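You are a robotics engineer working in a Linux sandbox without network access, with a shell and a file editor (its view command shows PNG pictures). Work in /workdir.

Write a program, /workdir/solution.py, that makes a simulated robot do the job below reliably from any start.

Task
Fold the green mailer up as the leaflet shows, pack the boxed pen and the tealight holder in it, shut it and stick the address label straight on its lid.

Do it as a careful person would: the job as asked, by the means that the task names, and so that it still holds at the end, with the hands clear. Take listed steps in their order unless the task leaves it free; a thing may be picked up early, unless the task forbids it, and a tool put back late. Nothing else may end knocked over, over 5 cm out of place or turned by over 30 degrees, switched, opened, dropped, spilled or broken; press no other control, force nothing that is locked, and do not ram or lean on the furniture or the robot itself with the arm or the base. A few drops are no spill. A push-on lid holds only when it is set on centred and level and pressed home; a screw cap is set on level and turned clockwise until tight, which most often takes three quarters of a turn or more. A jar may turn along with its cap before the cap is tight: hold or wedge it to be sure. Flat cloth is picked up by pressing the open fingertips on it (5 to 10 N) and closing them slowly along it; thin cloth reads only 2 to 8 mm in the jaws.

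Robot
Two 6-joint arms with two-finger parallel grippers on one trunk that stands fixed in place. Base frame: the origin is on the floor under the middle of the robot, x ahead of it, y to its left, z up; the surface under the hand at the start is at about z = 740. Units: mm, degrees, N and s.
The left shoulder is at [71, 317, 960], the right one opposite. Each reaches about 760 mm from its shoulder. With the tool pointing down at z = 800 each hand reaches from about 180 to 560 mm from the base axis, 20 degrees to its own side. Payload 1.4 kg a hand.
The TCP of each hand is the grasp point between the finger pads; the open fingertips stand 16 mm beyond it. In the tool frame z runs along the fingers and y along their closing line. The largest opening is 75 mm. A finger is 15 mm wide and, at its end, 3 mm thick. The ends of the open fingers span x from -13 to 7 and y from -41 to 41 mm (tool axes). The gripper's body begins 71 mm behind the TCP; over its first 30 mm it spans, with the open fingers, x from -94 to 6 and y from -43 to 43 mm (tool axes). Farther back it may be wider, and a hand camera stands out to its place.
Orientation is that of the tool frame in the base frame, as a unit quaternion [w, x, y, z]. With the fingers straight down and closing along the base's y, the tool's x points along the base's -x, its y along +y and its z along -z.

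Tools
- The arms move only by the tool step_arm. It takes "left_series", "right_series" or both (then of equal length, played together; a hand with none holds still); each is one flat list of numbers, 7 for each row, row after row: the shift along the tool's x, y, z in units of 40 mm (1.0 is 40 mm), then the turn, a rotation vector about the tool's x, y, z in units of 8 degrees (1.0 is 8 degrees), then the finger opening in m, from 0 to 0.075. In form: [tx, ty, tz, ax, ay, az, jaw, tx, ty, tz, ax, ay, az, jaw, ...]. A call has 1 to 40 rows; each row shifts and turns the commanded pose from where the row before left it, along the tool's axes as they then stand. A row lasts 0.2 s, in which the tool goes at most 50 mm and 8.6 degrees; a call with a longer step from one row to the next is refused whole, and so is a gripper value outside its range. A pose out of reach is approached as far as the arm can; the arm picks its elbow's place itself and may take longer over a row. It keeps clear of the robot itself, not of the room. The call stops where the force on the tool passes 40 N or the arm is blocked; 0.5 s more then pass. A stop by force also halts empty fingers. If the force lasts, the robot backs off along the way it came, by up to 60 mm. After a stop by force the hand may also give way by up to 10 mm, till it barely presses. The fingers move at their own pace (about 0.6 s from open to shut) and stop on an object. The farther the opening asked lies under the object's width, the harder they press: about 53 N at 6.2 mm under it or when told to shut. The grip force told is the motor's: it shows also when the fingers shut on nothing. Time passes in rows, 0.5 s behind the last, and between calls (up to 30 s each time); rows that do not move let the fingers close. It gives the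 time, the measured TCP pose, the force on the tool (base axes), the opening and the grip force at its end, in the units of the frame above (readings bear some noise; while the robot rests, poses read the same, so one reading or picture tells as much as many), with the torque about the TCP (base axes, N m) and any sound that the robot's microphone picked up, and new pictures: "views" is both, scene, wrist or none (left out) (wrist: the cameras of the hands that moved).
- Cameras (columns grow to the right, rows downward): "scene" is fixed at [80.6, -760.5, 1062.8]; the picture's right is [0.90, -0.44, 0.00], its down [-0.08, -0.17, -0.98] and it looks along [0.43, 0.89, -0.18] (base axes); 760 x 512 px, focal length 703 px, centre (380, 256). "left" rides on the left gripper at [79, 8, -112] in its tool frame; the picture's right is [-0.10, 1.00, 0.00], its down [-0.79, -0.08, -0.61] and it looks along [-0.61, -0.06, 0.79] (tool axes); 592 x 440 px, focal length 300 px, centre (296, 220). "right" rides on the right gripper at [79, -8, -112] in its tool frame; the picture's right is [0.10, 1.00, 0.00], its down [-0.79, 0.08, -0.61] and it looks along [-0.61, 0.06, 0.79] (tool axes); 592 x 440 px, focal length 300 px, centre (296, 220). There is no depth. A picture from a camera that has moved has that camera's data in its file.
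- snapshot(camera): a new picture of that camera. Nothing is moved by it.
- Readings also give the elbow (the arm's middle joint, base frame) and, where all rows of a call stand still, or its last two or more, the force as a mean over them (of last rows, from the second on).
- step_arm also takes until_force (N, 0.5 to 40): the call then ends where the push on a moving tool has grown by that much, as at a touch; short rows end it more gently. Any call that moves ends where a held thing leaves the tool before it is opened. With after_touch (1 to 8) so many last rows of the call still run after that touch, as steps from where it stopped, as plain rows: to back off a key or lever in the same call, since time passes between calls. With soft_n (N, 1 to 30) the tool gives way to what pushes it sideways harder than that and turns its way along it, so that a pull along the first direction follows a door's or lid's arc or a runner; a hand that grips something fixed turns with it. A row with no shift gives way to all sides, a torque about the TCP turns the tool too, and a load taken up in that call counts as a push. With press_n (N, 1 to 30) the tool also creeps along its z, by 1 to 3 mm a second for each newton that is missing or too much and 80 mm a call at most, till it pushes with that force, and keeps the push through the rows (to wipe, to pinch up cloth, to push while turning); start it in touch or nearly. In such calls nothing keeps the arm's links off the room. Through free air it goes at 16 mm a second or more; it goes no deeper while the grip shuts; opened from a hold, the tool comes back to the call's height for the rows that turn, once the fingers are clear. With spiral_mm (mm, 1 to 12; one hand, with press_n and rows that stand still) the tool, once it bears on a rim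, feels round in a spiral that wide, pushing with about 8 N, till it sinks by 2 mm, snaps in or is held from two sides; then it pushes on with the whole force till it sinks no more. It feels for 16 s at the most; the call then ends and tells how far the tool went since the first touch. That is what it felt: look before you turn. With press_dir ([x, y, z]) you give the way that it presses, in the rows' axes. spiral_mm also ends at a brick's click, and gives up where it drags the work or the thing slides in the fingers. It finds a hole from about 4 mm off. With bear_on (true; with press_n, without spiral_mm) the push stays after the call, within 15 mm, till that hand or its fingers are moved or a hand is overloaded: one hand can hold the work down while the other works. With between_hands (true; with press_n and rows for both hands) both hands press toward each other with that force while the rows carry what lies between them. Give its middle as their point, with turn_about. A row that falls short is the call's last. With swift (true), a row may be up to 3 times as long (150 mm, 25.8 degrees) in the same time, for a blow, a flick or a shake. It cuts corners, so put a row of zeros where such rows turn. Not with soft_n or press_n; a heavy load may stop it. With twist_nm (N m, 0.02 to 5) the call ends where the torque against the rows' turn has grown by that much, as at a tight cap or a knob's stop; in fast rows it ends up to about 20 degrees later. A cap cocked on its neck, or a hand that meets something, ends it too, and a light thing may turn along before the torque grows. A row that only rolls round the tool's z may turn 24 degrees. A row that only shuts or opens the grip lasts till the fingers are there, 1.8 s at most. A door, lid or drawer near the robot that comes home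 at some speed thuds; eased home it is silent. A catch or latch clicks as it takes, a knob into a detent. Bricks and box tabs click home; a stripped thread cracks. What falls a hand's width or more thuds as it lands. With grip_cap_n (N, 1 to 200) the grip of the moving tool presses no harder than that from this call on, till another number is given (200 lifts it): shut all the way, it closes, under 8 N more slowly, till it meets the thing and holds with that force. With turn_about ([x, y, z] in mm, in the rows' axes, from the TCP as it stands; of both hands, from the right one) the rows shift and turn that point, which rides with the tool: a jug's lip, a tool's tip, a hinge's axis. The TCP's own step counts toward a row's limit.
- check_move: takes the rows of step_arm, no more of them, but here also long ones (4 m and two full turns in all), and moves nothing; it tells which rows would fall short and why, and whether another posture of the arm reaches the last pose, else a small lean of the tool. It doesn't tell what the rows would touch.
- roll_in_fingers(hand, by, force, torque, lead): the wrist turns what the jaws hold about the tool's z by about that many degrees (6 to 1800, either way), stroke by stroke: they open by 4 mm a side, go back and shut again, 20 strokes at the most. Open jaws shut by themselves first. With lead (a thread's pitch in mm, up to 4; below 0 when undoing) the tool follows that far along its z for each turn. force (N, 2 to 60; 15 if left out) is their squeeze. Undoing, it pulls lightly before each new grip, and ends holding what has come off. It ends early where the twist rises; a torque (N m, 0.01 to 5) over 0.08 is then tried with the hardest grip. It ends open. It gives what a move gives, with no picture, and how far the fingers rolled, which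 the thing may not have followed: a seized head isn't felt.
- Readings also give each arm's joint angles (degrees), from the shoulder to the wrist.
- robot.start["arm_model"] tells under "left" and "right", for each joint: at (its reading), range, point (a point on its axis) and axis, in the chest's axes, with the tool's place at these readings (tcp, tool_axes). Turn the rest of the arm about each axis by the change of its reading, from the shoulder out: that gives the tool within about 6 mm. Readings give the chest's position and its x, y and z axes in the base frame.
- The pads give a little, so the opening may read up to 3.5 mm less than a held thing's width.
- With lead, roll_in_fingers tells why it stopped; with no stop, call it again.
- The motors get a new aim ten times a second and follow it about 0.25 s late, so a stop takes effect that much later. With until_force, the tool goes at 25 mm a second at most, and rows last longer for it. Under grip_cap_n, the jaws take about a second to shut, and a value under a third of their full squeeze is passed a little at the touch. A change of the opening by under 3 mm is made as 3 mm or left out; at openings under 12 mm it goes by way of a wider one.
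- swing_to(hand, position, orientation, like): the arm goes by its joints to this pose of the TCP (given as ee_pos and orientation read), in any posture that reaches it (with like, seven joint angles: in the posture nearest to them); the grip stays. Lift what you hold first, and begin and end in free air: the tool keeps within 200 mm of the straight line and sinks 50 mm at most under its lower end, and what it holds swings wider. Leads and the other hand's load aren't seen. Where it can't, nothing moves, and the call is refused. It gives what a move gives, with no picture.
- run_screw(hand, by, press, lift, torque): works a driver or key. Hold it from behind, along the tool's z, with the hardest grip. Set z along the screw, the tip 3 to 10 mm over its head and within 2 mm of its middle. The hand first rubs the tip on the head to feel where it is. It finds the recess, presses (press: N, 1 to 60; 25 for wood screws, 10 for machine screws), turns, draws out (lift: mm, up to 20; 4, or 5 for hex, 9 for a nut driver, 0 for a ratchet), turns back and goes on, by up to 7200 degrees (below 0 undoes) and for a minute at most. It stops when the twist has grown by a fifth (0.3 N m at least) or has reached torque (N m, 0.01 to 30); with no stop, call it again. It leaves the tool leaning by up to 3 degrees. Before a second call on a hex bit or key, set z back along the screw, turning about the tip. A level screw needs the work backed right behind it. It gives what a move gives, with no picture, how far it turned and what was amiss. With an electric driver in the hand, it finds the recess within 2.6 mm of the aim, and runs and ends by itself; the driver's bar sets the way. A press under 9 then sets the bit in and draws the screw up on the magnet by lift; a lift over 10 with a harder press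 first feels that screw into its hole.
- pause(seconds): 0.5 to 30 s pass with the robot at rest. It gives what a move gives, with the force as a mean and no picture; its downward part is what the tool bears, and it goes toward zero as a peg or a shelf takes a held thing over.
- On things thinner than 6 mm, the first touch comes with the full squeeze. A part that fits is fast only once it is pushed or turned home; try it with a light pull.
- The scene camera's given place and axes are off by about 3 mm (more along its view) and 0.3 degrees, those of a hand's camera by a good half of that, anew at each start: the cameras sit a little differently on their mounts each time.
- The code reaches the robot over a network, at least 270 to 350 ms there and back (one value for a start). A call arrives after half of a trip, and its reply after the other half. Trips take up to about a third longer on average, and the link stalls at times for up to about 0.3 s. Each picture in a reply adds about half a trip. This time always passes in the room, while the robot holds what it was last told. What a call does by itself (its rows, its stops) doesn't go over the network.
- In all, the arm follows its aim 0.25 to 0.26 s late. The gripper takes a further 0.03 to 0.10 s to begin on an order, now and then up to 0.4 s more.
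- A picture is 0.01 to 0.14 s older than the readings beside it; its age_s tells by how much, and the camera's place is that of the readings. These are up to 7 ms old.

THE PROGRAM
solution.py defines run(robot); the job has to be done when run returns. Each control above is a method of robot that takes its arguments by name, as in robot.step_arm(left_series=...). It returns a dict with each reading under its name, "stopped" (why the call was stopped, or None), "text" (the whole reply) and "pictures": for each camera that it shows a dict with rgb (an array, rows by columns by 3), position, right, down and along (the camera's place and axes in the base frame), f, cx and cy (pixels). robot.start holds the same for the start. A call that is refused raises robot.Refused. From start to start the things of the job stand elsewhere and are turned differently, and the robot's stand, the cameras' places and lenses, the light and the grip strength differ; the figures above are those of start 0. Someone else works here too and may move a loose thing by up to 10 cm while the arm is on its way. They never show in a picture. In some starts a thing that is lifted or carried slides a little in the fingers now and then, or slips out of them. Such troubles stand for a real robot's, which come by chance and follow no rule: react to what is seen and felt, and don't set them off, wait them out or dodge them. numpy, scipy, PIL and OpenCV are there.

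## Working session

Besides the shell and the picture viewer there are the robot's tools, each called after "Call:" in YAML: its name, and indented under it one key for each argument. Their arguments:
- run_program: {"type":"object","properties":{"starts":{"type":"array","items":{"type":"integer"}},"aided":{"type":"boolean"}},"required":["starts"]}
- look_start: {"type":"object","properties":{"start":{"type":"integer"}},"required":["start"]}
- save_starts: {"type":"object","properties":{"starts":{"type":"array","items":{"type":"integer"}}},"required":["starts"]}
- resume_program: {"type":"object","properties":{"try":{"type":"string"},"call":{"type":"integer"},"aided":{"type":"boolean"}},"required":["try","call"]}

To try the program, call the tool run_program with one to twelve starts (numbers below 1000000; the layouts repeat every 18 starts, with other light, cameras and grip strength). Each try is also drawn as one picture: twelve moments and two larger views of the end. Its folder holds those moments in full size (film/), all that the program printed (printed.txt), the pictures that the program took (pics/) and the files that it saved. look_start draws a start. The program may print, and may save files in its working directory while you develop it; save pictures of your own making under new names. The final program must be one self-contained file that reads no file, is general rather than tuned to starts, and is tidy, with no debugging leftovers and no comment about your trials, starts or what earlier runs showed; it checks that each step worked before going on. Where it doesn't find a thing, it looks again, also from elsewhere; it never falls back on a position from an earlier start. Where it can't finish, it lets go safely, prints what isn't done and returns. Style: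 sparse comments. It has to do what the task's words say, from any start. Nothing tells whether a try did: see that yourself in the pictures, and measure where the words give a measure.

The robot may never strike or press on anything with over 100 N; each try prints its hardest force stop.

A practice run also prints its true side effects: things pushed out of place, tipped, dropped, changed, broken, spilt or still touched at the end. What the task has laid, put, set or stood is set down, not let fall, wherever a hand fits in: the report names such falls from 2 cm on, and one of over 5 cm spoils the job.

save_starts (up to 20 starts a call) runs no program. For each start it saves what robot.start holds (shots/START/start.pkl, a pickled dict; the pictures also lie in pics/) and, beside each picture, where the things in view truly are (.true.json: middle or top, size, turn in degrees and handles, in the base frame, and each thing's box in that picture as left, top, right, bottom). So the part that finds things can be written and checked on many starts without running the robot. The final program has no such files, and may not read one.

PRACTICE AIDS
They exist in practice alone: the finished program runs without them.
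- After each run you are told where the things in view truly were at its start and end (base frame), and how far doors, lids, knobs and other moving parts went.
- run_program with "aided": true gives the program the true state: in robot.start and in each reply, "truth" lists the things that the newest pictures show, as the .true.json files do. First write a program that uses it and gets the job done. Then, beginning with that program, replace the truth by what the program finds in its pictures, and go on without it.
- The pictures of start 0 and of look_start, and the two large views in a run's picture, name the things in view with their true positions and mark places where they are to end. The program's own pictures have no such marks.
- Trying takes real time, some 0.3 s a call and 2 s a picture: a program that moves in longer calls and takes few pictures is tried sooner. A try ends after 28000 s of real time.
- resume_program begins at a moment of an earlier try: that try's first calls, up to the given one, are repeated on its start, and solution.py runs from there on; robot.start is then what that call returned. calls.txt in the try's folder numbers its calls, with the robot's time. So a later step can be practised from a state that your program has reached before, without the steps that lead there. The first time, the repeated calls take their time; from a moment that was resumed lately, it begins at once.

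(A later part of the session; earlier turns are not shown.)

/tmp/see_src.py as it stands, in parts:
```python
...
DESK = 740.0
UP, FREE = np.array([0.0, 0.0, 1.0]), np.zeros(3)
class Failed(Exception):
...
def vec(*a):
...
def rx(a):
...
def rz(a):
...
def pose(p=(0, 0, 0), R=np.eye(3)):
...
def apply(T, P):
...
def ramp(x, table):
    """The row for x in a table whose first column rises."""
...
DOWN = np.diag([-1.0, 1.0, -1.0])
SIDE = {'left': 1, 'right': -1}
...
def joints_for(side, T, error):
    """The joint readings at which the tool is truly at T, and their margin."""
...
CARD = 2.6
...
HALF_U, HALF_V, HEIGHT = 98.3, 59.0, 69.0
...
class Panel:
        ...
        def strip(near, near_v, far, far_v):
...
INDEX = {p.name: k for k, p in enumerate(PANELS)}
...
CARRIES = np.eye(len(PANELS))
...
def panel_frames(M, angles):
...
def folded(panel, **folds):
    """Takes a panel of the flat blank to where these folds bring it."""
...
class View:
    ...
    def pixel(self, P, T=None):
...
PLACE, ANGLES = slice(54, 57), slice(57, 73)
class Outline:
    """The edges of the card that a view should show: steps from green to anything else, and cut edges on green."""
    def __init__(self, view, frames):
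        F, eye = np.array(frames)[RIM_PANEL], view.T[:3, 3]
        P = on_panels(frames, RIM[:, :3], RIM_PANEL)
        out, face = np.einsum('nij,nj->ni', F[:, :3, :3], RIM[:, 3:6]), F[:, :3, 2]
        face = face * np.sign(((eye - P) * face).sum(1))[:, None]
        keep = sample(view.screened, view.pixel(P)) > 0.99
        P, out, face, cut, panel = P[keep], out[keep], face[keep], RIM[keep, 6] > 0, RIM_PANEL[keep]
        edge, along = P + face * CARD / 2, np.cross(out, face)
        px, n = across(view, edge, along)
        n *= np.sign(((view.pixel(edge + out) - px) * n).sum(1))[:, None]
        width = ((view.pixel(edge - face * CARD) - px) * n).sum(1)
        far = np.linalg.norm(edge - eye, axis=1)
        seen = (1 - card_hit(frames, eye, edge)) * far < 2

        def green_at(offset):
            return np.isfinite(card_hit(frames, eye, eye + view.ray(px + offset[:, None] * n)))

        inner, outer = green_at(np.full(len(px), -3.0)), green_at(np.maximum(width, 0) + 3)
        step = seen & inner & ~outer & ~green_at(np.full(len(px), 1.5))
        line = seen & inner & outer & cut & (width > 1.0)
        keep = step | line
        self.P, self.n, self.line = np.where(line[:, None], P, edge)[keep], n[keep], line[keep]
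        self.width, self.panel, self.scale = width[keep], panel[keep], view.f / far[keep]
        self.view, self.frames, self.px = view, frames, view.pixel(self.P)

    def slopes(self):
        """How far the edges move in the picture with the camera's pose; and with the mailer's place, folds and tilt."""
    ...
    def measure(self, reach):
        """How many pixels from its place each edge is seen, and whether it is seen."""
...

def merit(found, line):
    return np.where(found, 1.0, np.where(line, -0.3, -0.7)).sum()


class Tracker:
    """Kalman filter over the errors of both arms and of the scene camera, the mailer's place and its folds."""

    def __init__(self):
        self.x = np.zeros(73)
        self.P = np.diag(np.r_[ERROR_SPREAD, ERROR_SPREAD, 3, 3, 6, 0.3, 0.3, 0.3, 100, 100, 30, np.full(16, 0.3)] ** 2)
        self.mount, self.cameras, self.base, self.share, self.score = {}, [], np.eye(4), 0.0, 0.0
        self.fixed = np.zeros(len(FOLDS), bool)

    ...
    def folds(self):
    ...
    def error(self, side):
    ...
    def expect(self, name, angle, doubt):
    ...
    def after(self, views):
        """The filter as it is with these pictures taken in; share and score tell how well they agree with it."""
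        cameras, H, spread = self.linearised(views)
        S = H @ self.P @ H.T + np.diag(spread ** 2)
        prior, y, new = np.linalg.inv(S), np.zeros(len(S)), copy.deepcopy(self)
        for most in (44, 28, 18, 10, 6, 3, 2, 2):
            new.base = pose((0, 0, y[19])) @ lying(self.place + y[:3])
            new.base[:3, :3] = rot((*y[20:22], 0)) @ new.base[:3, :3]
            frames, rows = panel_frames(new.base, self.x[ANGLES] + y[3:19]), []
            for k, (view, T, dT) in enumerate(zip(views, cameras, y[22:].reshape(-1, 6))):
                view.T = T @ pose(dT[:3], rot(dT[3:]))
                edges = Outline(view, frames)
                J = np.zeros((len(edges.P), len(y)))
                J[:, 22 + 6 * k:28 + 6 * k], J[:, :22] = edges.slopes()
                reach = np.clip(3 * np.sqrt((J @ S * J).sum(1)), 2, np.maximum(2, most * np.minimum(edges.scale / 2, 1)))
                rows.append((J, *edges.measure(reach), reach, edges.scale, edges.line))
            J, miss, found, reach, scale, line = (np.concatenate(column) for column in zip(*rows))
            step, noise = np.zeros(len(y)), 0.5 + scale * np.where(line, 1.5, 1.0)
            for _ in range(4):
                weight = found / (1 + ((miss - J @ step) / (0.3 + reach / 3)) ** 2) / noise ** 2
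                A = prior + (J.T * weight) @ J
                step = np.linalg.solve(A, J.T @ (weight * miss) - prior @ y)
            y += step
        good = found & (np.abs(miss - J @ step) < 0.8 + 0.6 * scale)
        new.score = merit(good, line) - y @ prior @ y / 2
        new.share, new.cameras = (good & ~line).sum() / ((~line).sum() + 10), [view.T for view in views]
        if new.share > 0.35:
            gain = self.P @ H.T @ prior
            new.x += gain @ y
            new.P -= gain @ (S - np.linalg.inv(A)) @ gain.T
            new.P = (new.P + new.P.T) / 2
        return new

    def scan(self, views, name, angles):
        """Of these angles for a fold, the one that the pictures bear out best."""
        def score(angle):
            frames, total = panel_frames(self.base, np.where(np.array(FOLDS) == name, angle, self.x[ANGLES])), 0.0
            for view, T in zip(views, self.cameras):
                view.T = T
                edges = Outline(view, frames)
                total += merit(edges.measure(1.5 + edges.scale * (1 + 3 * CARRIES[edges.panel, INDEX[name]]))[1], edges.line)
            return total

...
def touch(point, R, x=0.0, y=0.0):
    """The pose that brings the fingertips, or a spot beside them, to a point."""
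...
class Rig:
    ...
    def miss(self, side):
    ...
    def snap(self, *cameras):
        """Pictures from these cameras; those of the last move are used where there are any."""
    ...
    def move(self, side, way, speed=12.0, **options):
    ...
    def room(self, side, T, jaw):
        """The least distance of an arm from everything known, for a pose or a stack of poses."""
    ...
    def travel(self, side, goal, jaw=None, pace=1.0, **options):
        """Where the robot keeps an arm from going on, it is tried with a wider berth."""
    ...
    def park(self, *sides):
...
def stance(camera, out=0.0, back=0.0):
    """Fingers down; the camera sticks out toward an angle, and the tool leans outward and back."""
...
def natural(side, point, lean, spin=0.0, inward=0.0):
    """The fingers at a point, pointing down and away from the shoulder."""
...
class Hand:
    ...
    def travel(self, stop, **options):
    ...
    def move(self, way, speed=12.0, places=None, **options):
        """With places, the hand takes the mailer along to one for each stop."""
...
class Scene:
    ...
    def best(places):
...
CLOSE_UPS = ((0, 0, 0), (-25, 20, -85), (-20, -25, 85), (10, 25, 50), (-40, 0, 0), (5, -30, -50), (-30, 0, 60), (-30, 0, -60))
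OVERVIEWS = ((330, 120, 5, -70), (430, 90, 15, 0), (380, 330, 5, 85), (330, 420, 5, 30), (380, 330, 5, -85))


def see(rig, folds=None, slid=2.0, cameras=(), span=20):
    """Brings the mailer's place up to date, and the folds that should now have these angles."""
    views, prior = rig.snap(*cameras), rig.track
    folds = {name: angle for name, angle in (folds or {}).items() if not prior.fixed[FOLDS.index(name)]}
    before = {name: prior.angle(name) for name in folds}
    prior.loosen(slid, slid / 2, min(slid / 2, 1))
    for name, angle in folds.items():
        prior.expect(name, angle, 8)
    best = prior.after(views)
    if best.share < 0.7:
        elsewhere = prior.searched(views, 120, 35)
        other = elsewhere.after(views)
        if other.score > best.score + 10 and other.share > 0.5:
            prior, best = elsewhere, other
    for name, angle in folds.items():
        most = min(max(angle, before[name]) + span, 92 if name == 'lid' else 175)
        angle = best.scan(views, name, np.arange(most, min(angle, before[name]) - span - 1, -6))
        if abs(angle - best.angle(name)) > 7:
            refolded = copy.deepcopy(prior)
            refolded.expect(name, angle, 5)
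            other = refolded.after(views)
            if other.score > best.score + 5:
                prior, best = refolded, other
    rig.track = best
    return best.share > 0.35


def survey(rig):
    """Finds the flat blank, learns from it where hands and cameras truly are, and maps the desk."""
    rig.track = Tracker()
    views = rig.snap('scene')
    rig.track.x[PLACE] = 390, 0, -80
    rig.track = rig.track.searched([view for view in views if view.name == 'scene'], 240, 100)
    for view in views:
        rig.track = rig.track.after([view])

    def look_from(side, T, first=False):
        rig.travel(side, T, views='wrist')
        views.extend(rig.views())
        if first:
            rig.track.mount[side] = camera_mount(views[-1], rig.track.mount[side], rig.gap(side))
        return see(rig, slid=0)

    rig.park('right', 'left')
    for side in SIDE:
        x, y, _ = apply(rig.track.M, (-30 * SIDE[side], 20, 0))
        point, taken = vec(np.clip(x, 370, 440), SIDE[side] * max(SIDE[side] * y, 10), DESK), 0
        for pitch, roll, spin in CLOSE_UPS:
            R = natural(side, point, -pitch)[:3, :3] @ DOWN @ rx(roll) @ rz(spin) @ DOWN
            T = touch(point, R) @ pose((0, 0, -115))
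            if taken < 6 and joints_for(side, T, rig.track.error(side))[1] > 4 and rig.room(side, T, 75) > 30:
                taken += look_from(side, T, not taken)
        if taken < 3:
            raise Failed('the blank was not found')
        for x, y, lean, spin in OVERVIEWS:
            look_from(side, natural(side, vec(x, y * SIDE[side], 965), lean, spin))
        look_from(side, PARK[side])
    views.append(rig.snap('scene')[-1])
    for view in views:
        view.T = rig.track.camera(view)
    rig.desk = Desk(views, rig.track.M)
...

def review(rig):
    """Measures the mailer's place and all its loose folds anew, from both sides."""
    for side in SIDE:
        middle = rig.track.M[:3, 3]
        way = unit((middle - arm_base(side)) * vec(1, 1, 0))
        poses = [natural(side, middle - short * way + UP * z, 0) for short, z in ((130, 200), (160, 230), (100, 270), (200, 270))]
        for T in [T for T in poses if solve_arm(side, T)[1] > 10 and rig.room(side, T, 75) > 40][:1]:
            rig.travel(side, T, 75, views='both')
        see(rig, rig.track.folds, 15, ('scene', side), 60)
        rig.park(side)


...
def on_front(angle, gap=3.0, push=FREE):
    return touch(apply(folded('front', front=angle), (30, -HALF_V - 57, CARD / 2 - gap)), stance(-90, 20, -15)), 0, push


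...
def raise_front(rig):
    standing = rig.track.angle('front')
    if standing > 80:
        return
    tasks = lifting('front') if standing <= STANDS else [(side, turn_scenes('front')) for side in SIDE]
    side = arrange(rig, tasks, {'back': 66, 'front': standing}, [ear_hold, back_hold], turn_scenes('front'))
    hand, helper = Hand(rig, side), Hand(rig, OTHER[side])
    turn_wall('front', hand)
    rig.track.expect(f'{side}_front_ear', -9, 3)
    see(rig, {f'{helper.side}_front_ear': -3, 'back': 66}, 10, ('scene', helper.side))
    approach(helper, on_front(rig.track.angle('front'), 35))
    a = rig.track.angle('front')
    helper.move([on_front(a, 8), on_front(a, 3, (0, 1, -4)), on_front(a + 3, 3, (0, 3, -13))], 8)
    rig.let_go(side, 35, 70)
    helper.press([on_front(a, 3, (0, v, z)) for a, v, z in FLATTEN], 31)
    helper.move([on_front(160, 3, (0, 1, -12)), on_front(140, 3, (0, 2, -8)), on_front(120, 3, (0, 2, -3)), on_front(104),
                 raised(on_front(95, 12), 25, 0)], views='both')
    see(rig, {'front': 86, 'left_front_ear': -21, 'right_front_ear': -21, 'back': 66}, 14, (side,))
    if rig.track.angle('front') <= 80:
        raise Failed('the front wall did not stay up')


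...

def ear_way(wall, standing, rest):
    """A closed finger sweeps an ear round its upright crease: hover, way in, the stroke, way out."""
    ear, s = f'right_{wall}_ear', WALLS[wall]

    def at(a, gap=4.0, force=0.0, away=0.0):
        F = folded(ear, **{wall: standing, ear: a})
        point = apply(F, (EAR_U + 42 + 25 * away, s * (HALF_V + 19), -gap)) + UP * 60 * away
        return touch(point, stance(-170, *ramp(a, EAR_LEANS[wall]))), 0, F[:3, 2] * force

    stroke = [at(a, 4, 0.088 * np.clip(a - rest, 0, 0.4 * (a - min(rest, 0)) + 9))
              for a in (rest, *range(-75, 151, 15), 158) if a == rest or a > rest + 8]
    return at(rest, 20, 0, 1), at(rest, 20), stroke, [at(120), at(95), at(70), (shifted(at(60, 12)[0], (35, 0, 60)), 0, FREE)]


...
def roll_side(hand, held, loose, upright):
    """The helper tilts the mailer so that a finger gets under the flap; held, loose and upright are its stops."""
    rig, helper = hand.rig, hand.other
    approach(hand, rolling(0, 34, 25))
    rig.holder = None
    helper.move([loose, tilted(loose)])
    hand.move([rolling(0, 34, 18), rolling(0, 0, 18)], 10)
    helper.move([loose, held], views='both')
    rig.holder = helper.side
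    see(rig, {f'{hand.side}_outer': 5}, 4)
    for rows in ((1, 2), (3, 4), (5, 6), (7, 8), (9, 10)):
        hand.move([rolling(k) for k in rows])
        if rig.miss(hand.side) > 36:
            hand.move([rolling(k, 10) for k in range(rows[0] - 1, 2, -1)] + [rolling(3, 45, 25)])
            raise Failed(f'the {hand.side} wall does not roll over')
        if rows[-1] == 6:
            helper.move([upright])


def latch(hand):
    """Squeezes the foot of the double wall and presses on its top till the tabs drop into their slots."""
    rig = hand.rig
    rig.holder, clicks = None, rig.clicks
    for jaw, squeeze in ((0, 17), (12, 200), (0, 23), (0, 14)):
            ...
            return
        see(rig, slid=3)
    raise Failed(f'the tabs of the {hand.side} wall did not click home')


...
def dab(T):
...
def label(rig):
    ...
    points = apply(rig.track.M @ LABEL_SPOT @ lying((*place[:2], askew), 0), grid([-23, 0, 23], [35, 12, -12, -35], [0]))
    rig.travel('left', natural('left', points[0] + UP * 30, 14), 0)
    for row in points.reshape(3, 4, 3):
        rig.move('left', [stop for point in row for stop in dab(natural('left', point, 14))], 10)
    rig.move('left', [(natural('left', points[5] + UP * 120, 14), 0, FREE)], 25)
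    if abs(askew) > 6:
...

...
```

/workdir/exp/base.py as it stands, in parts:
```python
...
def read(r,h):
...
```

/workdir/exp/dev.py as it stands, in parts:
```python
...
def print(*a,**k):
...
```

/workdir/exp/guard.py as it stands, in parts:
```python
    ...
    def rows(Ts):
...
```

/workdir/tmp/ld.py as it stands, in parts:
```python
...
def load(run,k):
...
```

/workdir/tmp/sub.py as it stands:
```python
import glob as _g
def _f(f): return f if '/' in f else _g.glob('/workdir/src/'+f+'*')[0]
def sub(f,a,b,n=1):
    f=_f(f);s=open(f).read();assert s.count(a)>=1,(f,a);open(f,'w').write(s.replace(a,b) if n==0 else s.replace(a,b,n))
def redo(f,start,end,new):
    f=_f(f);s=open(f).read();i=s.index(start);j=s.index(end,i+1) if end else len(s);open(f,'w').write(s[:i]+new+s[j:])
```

```bash
cd /workdir && python3 - <<'E'
exec(open('tmp/sub.py').read())
sub('30_',"""        self.view, self.frames, self.px = view, frames, view.pixel(self.P)
""","""        self.view, self.frames, self.px = view, frames, view.pixel(self.P)
        self.piece = view.pixel(self.P + 5 * along[keep]) - self.px
""")
redo('30_',"\n\ndef merit(found, line):","class Tracker",'''
    def merit(self, miss, found):
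        """The length of edge that is seen, less some for what is missing; edges that show in one place count once."""
        px = (self.px + (miss * found)[:, None] * self.n)[:, None] + np.linspace(-0.4, 0.4, 5)[:, None] * self.piece[:, None]
        cells = px // 5 @ (1, 1000)
        return sum(weight * len(np.unique(cells[kind]))
                   for weight, kind in ((0.5, found), (-0.35, ~found & ~self.line), (-0.15, ~found & self.line)))


''')
sub('30_',"frames, rows = panel_frames(new.base, self.x[ANGLES] + y[3:19]), []","frames, rows, outlines = panel_frames(new.base, self.x[ANGLES] + y[3:19]), [], []")
sub('30_',"""                rows.append((J, *edges.measure(reach), reach, edges.scale, edges.line))
""","""                rows.append((J, *edges.measure(reach), reach, edges.scale, edges.line))
                outlines.append(edges)
""")
sub('30_',"""        new.score = merit(good, line) - y @ prior @ y / 2
""","""        ends = np.cumsum([len(edges.P) for edges in outlines])
        new.score = sum(map(Outline.merit, outlines, np.split(miss, ends), np.split(good, ends))) - y @ prior @ y / 2
""")
sub('30_',"total += merit(edges.measure(1.5 + edges.scale * (1 + 3 * CARRIES[edges.panel, INDEX[name]]))[1], edges.line)","total += edges.merit(*edges.measure(1.5 + edges.scale * (1 + 3 * CARRIES[edges.panel, INDEX[name]])))")
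sub('50_',"def see(rig, folds=None, slid=2.0, cameras=(), span=20):","def see(rig, folds=None, slid=2.0, cameras=(), span=20, earlier=()):")
sub('50_',"views, prior = rig.snap(*cameras), rig.track","views, prior = [*earlier, *rig.snap(*cameras)], rig.track")
sub('50_',"""        most = min(max(angle, before[name]) + span, 92 if name == 'lid' else 175)
        angle = best.scan(views, name, np.arange(most, min(angle, before[name]) - span - 1, -6))
""","""        most = min(max(angle, before[name]) + span, 92 if name == 'lid' else max(angle + 8, SPRINGS_BACK_TO))
        least = max(min(angle, before[name]) - span, -90 if name.endswith(('ear', 'wing', 'lid', 'tuck')) else 0)
        angle = best.scan(views, name, np.linspace(least, most, 2 + int(abs(most - least) / 6)))
""")
sub('50_',"OVERVIEWS = ","SPRINGS_BACK_TO = 104\nOVERVIEWS = ")
redo('50_',"def survey(","    rig.track = Tracker()",'''def close_ups(rig, side, offset):
    """Poses within reach and in the clear from which a hand sees the mailer."""
    x, y, _ = apply(rig.track.M, (-30 * SIDE[side], 20, 0))
    point = vec(np.clip(x, 370, 440), SIDE[side] * max(SIDE[side] * y, 10), DESK)
    for pitch, roll, spin in CLOSE_UPS:
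        T = touch(point, natural(side, point, -pitch)[:3, :3] @ DOWN @ rx(roll) @ rz(spin) @ DOWN) @ pose(offset)
        if joints_for(side, T, rig.track.error(side))[1] > 1 and rig.room(side, T, 75) > 30:
            yield T


def survey(rig):
    """Finds the flat blank, learns from it where hands and cameras truly are, and maps the desk."""
''')
redo('50_',"        x, y, _ = apply(rig.track.M, (-30 * SIDE[side], 20, 0))\n        point, taken","        if taken < 3",'''        taken = 0
        for T in close_ups(rig, side, (0, 0, -115)):
            if taken < 6:
                taken += look_from(side, T, not taken)
''')
redo('50_',"def review(",None,'''def review(rig):
    """Measures the mailer's place and all its loose folds anew, from both sides."""
    views = []
    for side in SIDE:
        for T in itertools.islice(close_ups(rig, side, (60, 0, -190)), 3):
            rig.travel(side, T, 0, views='wrist')
            views += rig.views()
        rig.park(side)
    for span in (60, 20):
        see(rig, {name: min(angle, SPRINGS_BACK_TO - 8) for name, angle in rig.track.folds.items()}, 15, ('scene',), span, views)
''')
# hand-over at the front wall
sub('60_',"""    return touch(apply(folded('front', front=angle), (30, -HALF_V - 57, CARD / 2 - gap)), stance(-90, 20, -15)), 0, push
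""","""    point = apply(folded('front', front=angle), (30, -HALF_V - 57, CARD / 2 - gap))
    return touch(point, stance(-90, *ramp(angle, [(140, 4, -25), (171, 12, -15)]))), 0, push
""")
sub('60_',"""    a = rig.track.angle('front')
    helper.move([on_front(a, 8), on_front(a, 3, (0, 1, -4)), on_front(a + 3, 3, (0, 3, -13))], 8)
""","""    a = rig.track.angle('front')
    for ahead in (5, 8, 10):
        helper.move([on_front(a, 8), on_front(a, 3, (0, 3, -4)), on_front(a + 3, 3, (0, ahead, -13))], 8)
        if rig.miss(helper.side) < 19:
            break
        helper.move([on_front(a, 15)])
""")
# side walls
sub('65_',"def ear_way(",'''def expect_wall(hand, *angles):
    for name, angle in zip(('outer', 'top', 'inner'), angles):
        hand.rig.track.expect(f'{hand.side}_{name}', angle, 5)


def ear_way(''')
sub('65_',"""            raise Failed(f'the {hand.side} wall does not roll over')
        if rows[-1] == 6:
            helper.move([upright])
""","""            expect_wall(hand, 45, 25, 5)
            raise Failed(f'the {hand.side} wall does not roll over')
        if rows[-1] == 6:
            helper.move([upright])
    expect_wall(hand, 89, 78, 100)
""")
sub('65_',"""    raise Failed(f'the tabs of""","""    expect_wall(hand, 45, 50, 52)
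    raise Failed(f'the tabs of""")
sub('80_',"natural('left', points[0] + UP * 30, 14)","natural('left', points[0] + UP * 30, 16, 70)")
sub('80_',"dab(natural('left', point, 14))","dab(natural('left', point, 16, 70))")
sub('80_',"natural('left', points[5] + UP * 120, 14)","natural('left', points[5] + UP * 120, 16, 70)")
E
A=$(for s in 3 6 7 9 10 11 12 14 16 1 2 4; do echo -n "98_$s "; done); time python3 sees.py $A > /tmp/new.txt; tail -1 /tmp/new.txt; grep "=" /tmp/new.txt| grep -v "approach\|latch" | cut -c1-150 | sed -E 's/\[[^]]*\] -> //' | head -60
```

```text
bad 168 of 854, 0.36s each
98_10 84 review [ 8.  4. -1.] Lo=-11/0 sl 0.73 
98_10 85 review [11.  5. -1.] Rbe=11/-1 back=70/61 Lo=-13/0 lid=-9/0 sr 0.70 
98_10 89 take_hold [ 6.  3. -1.] Ri=13/0 sl 0.82 
98_10 90 carry [ 7.  3. -1.] Ri=12/0 sl 0.82 
98_10 92 arrange [ 7.  3. -1.] Ri=12/0 sl 0.84 
98_10 99 review [ 8.  2. -1.] Rt=-11/0 Ri=11/0 sl 0.91 
98_10 100 review [10.  2. -1.] Ri=17/0 front=128/73 sr 0.80 
98_10 104 take_hold [ 9.  2. -1.] Ri=15/0 front=130/73 sr 0.78 
98_10 108 review [ 8.  2. -1.] Rt=-11/0 Rfe=-11/0 Ri=10/0 front=130/73 sl 0.92 
98_10 109 review [10.  1. -1.] Rfe=-11/0 Ri=14/0 front=135/73 Lfe=-12/0 sr 0.84 
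98_10 113 take_hold [10.  1. -1.] Rfe=-11/0 Ri=13/0 front=134/73 Lfe=-11/0 sr 0.78 
98_10 117 review [10.  1. -1.] Ri=10/0 sl 0.92 
98_10 118 review [10.  1. -1.] Rfe=-12/0 Ri=13/0 front=138/73 Lfe=-14/0 sr 0.83 
98_10 122 take_hold [11.  1. -1.] Rfe=-12/0 Ri=12/0 front=136/73 Lfe=-11/0 sr 0.77 
98_10 126 review [10.  1. -1.] Rfe=-12/0 front=132/73 sl 0.92 
98_10 127 review [11.  0. -1.] Rfe=-12/0 Ri=14/0 front=139/73 Lfe=-13/0 sr 0.84 
98_10 131 take_hold [11.  0. -1.] Rfe=-13/0 Ri=11/0 front=137/73 Lfe=-11/0 sr 0.79 
98_14 70 review [-1.  2.  1.] Lbe=42/-22 sl 0.88 
98_1 146 review [-4.  2. -1.] Rfe=-2/98 sl 0.81 
98_1 149 review [-4.  3. -1.] Rfe=58/98 sr 0.80 
98_1 152 take_hold [-3.  1. -0.] Rfe=-2/98 Rbe=150/88 sl 0.67 
98_1 157 push_ears [-3.  2. -0.] Rbe=151/88 srl 0.69 
98_1 161 push_ears [-3.  1. -0.] Rbe=153/88 srl 0.70 
98_1 165 push_ears [-4.  2. -1.] Rbe=154/88 srl 0.70 
98_1 170 review [-3.  2. -1.] Rfe=-3/102 sl 0.83 
98_1 173 review [-3.  3. -1.] Rfe=58/102 sr 0.81 
98_1 176 take_hold [-3.  2. -1.] Rfe=-2/102 Rbe=151/88 sl 0.68 
98_1 181 push_ears [-3.  1. -0.] Rbe=152/88 srl 0.71 
98_1 185 push_ears [-3.  1. -0.] Rbe=153/88 srl 0.70 
98_1 189 push_ears [-4.  1. -1.] Rbe=154/88 srl 0.71 
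98_1 194 review [-3.  2. -1.] Rfe=-2/103 sl 0.81 
98_1 197 review [-3.  2. -1.] Rfe=58/103 sr 0.80 
98_1 200 take_hold [-3.  2. -0.] Rfe=-2/103 Rbe=128/88 sl 0.67 
98_1 205 push_ears [-3.  2. -0.] Rbe=126/88 srl 0.69 
98_1 209 push_ears [-3.  2. -0.] Rbe=125/88 srl 0.71 
98_1 213 push_ears [-3.  2. -0.] Rbe=123/88 srl 0.70 
98_4 44 carry [-0.  5.  0.] Lw=0/-12 sl 0.83 
98_4 45 carry [-0.  6.  1.] Lw=0/-13 sl 0.81 
98_4 217 close_lid [ 4. -0. -0.] lid=100/91 srl 0.89 
real	2m45.104s
user	5m10.380s
sys	0m1.772s
```

```bash
cd /workdir && cat > /tmp/t9.py <<'E'
import pickle,numpy as np,sys,re
for s in sys.argv[2:]:
    d='/workdir/runs/%03d_start%s/'%(int(sys.argv[1]),s);E=[]
    with open(d+'sees.pkl','rb') as f:
        while 1:
            try: e=pickle.load(f)
            except EOFError: break
            if e['where'].startswith('approach'): E.append(e['track']['x'][54:57]-e['true'])
    g=[l for l in open(d+'trace.txt') if l.startswith('gauge')][0].strip()
    print(s,g,' '.join('%d,%d'%tuple(np.round(np.median(c,0)[:2])) for c in np.array_split(np.array(E),9)))
E
python3 /tmp/t9.py 98 3 6 7 9 10 11 12 14 16 1 2 4; cat src/75_shut.py
```

```text
3 gauge [ 6.7 -2.3  0. ] -1,-2 -1,-1 0,-2 2,-2 1,-3 3,-2 4,-1 5,1 5,-1
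6 gauge [4.7 9.7 0. ] -1,0 -1,0 -1,-1 1,1 0,-1 1,0 1,0 1,1 2,2
7 gauge [-1.9  1.8  0. ] 0,-1 -1,-2 0,-2 0,-2 0,-3 0,-4 0,-4 1,-3 2,-3
9 gauge [3.7 1.3 0. ] 1,-4 1,-3 2,-3 3,-2 3,-1 2,-3 3,-3 4,-1 4,-1
10 gauge [-7.9 -2.   0. ] 0,1 1,2 -1,6 2,4 9,4 10,2 10,1 10,1 11,0
11 gauge [ 2.8 -3.6  0. ] 0,0 -1,0 1,0 2,1 2,1 3,2 3,0 4,0 4,-1
12 gauge [ 3.2 -6.9  0. ] 1,0 1,0 2,-2 5,2 6,2 4,0 5,-1 6,-1 6,-1
14 gauge [1.9 0.9 0. ] -1,1 -1,3 -1,1 -1,0 -1,-2 -1,0 -1,-1 -1,0 -1,-1
16 gauge [2.5 2.7 0. ] 0,-1 -1,-1 0,-1 1,-1 1,0 1,0 1,1 1,1 1,2
1 gauge [3.5 3.3 0. ] 0,0 -7,7 -5,5 -6,2 -4,1 -3,2 -3,2 -3,1 -3,2
2 gauge [0.1 6.9 0. ] 1,-1 2,0 1,-1 1,-2 2,-2 1,-2 2,-1 2,1 3,1
4 gauge [-2.9 -2.   0. ] 0,0 0,2 2,1 3,3 3,3 3,2 3,1 4,2 4,1
# ---------------------------------------------------------------- shutting the lid
# One hand, the keeper, folds its wing and then holds the lid by it; the other does its wing and the tuck flap.

AJAR = 48
SHUT_BOX = {**OPEN_BOX, 'lid': 91.5, 'tuck': 88, 'left_wing': 95, 'right_wing': 95}
# Distance from the lid's middle, depth before it, jaw opening, push inward and forward.
HEM = [[(131, 0, 0, 0, 1), (125, 24, 26, .7, 2.2), (110, 41, 47, 1.5, 1.8)],
       [(88, 45, 53, 2.5, .5), (65, 40, 48, 3, 0), (50, 32, 40, 2.5, -1)], [(48, 22, 28), (48, 8, 9), (48, 7, 0), (48, 7, 0)]]
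BENDS = [[(15, 75, 1), (30, 75, 1), (45, 75, 1)], [(60, 75, 1), (75, 75, 1), (90, 75, 1)], [(105, 66, 1), (118, 52, .9)],
         [(120, 44, .5), (120, 42, 0), (120, 42, 0)]]
EASING = [[(71, 30, 43, 4), (72, 20, 48, 4), (73, 10, 58, 4), (75, 2, 70, 5)],
          [(80, 0, 75, 8), (86, 0, 75, 12), (91, 0, 75, 15), (91, 0, 75, 15)]]


def at_wing(keeper, u, depth, jaw, inward=0.0, forward=0.0, down=0.0, lid=0.0):
    F = folded('lid', back=OPEN_BOX['back'], lid=lid)
    R = F[:3, :3] @ rx(-90) @ ry(58) @ rz(180 * keeper) @ rx(180)
    return touch(apply(F, (u, 201, depth - 1)), R, 0, (0.5 - keeper) * jaw), jaw, (-inward, -forward, -down)


def behind_wing(keeper, angle=0.0, lid=0.0):
    """The way to the back of a wing."""
    stop = at_wing(keeper, 132 + min(angle, 0) / 3, 50 * sind(min(angle, 0)) - 18, 0, lid=lid)
    return [(shifted(stop[0], vec(40, 4, 25)), 0, FREE), stop]


def off_wing(keeper, to, lid=0.0):
    return [at_wing(keeper, *row, lid=lid) for row in ((48, 16, 22), (48, 16, 22), (80, 20, 28), (to, 20, 28))]


def at_tuck(tuck, jaw, share=0.0, gap=1.0):
    """One finger is on the tuck flap, the other comes down on the lid."""
    F = folded('tuck', back=OPEN_BOX['back'], lid=AJAR, tuck=tuck)
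    T = touch(apply(F, (25, 284.5, -gap)), stance(0, 22, 30 - AJAR), 0, jaw / 2)
    return T, jaw, F[:3, 2] * min(10 * tuck, 4 * tuck + 230) / 42 * share


def lowered(lid):
    return turn_about(vec(0, HALF_V, HEIGHT), (lid - AJAR, 0, 0)) @ at_tuck(120, 42)[0], 42, -4 * UP


def easing(lid, lean, jaw, down):
    """The finger on the lid stays there and presses it shut, while the other one swings off the tuck flap."""
    T = lowered(lid)[0]
    return touch(apply(T, TIP - vec(0, 21, 0)), rx(lean + 30 - lid) @ T[:3, :3], 0, -jaw / 2), jaw, -down * UP


def on_lid(lid, over=0.0, down=0.0):
    return touch(apply(folded('lid', back=OPEN_BOX['back'], lid=lid), (0, 220, -over)), stance(0, 25, -10)), 0, -down * UP


def shut_scenes():
    def hemming(keeper):
        return behind_wing(keeper) + [at_wing(keeper, *rows[-1]) for rows in HEM]

    return [Scene(hemming(True), [at_wing(False, 170, 15, 30), at_wing(False, 50, 2, 3)], **OPEN_BOX),
            Scene([at_wing(True, 48, 7, 8)], hemming(False), **OPEN_BOX),
            Scene(off_wing(True, 150, AJAR)[::3], [at_tuck(0, 75, 0, 25), at_tuck(90, 75), at_tuck(120, 42)], lid=AJAR, **OPEN_BOX),
            Scene((), [lowered(70), easing(91, 0, 75, 15), on_lid(90, 60), on_lid(90, 0, 20)], lid=70, **OPEN_BOX)]


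def lid_angle(rig):
    return rig.track.angle('back') + rig.track.angle('lid') - OPEN_BOX['back']


def hem(hand, keeper, lid=0.0):
    """Folds a wing flat on the lid, so that it stays square to it afterwards."""
    rig, wing = hand.rig, hand.side + '_wing'
    for _ in range(3):
        hand.travel(behind_wing(keeper, rig.track.angle(wing), lid)[0], views='both')
        see(rig, {wing: rig.track.angle(wing) - 10}, span=35)
        hand.move(behind_wing(keeper, rig.track.angle(wing), lid), 8)
        for rows in HEM:
            hand.move([at_wing(keeper, *row, lid=lid) for row in rows], 8)
        if rig.gap(hand.side) > 4.5:
            return rig.track.expect(wing, 172, 2)
        hand.move(off_wing(keeper, 175, lid), views='both')
        see(rig, {wing: 30}, 8, span=60)
    raise Failed(f'the {hand.side} wing could not be folded')


def fold_wings(keeper, tucker):
    """Ends with the keeper holding the lid by its wing; gives the lid's angle."""
    rig = keeper.rig
    if rig.track.angle(tucker.side + '_wing') > 70:
        rig.park(tucker.side)
        lid = lid_angle(rig)
        hem(keeper, True, lid)
        return lid
    rig.park(keeper.side)
    approach(tucker, at_wing(False, 170, 15, 30))
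    lid = lid_angle(rig)
    tucker.move([at_wing(False, u, 15, 30, lid=lid) for u in (170, 50)])
    tucker.move([at_wing(False, 50, 2, 0, lid=lid)] * 3 + [at_wing(False, 50, 2, 0)])
    tucker.check_hold('lid')
    rig.holder = tucker.side
    hem(keeper, True)
    rig.holder = None
    tucker.move(off_wing(False, 175), views='both')
    rig.holder = keeper.side
    see(rig, {'lid': 0}, 4)
    hem(tucker, False)
    rig.holder = None
    tucker.move(off_wing(False, 150), views='both')
    see(rig, {tucker.side + '_wing': 92}, 4)
    return 0.0


def tuck_in(keeper, tucker):
    rig, start = keeper.rig, fold_wings(keeper, tucker)
    keeper.move([at_wing(True, 48, 7, 0, down=9, lid=lid) for lid in np.linspace(start, AJAR, 4)], 8, views='both')
    see(rig, {'lid': AJAR}, 5)
    held = rig.aim(keeper.side)
    approach(tucker, at_tuck(0, 75, 0, 25))
    tucker.move([at_tuck(0, 75, 0, 4)])
    for rows in BENDS:
        way = [at_tuck(*row) for row in rows]
        backing = [(held, 0, rig.track.M[:3, :3] @ vec(0, -push[1], -9)) for _, _, push in way]
        rig.play({tucker.side: tucker.steps(way, 8), keeper.side: rig.line(keeper.side, backing)})
    keeper.move(off_wing(True, 150, AJAR))
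    rig.track.expect(keeper.side + '_wing', 103, 3)
    rig.track.expect('tuck', 88, 2)
    for lids in ((54, 60), (66, 70)):
        tucker.move([lowered(lid) for lid in lids], 6)
    for rows in EASING:
        tucker.move([easing(*row) for row in rows], 6)
    tucker.move([easing(90, 0, 75, 0), raised(easing(90, 0, 75, 0), 60, 75)], views='both')
    see(rig, {'lid': 89}, 8, (keeper.side,), 50)


def close_lid(rig):
    if rig.track.angle('lid') < 68:
        keeper = Hand(rig, arrange(rig, [(side, shut_scenes()) for side in SIDE], OPEN_BOX, [side_hold]))
        tuck_in(keeper, keeper.other)
        rig.park(keeper.side)
        if rig.track.angle('lid') < 68:
            raise Failed('the tuck flap did not go in')
    hand = Hand(rig, max(SIDE, key=lambda side: apart(rig.aim(side), PARK[side])[0]))
    approach(hand, on_lid(rig.track.angle('lid'), 25))
    hand.move([on_lid(rig.track.angle('lid'), 3), on_lid(90, 0, 12)], 6)
    hand.move([on_lid(92, 0, 20)] * 2)
    hand.move([on_lid(90), on_lid(90, 60)], views='both')
    see(rig, {'lid': 91}, 6, (hand.other.side,), 50)
    if rig.track.angle('lid') < 84:
        raise Failed('the lid did not stay shut')
    rig.track.fix(SHUT_BOX)
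```

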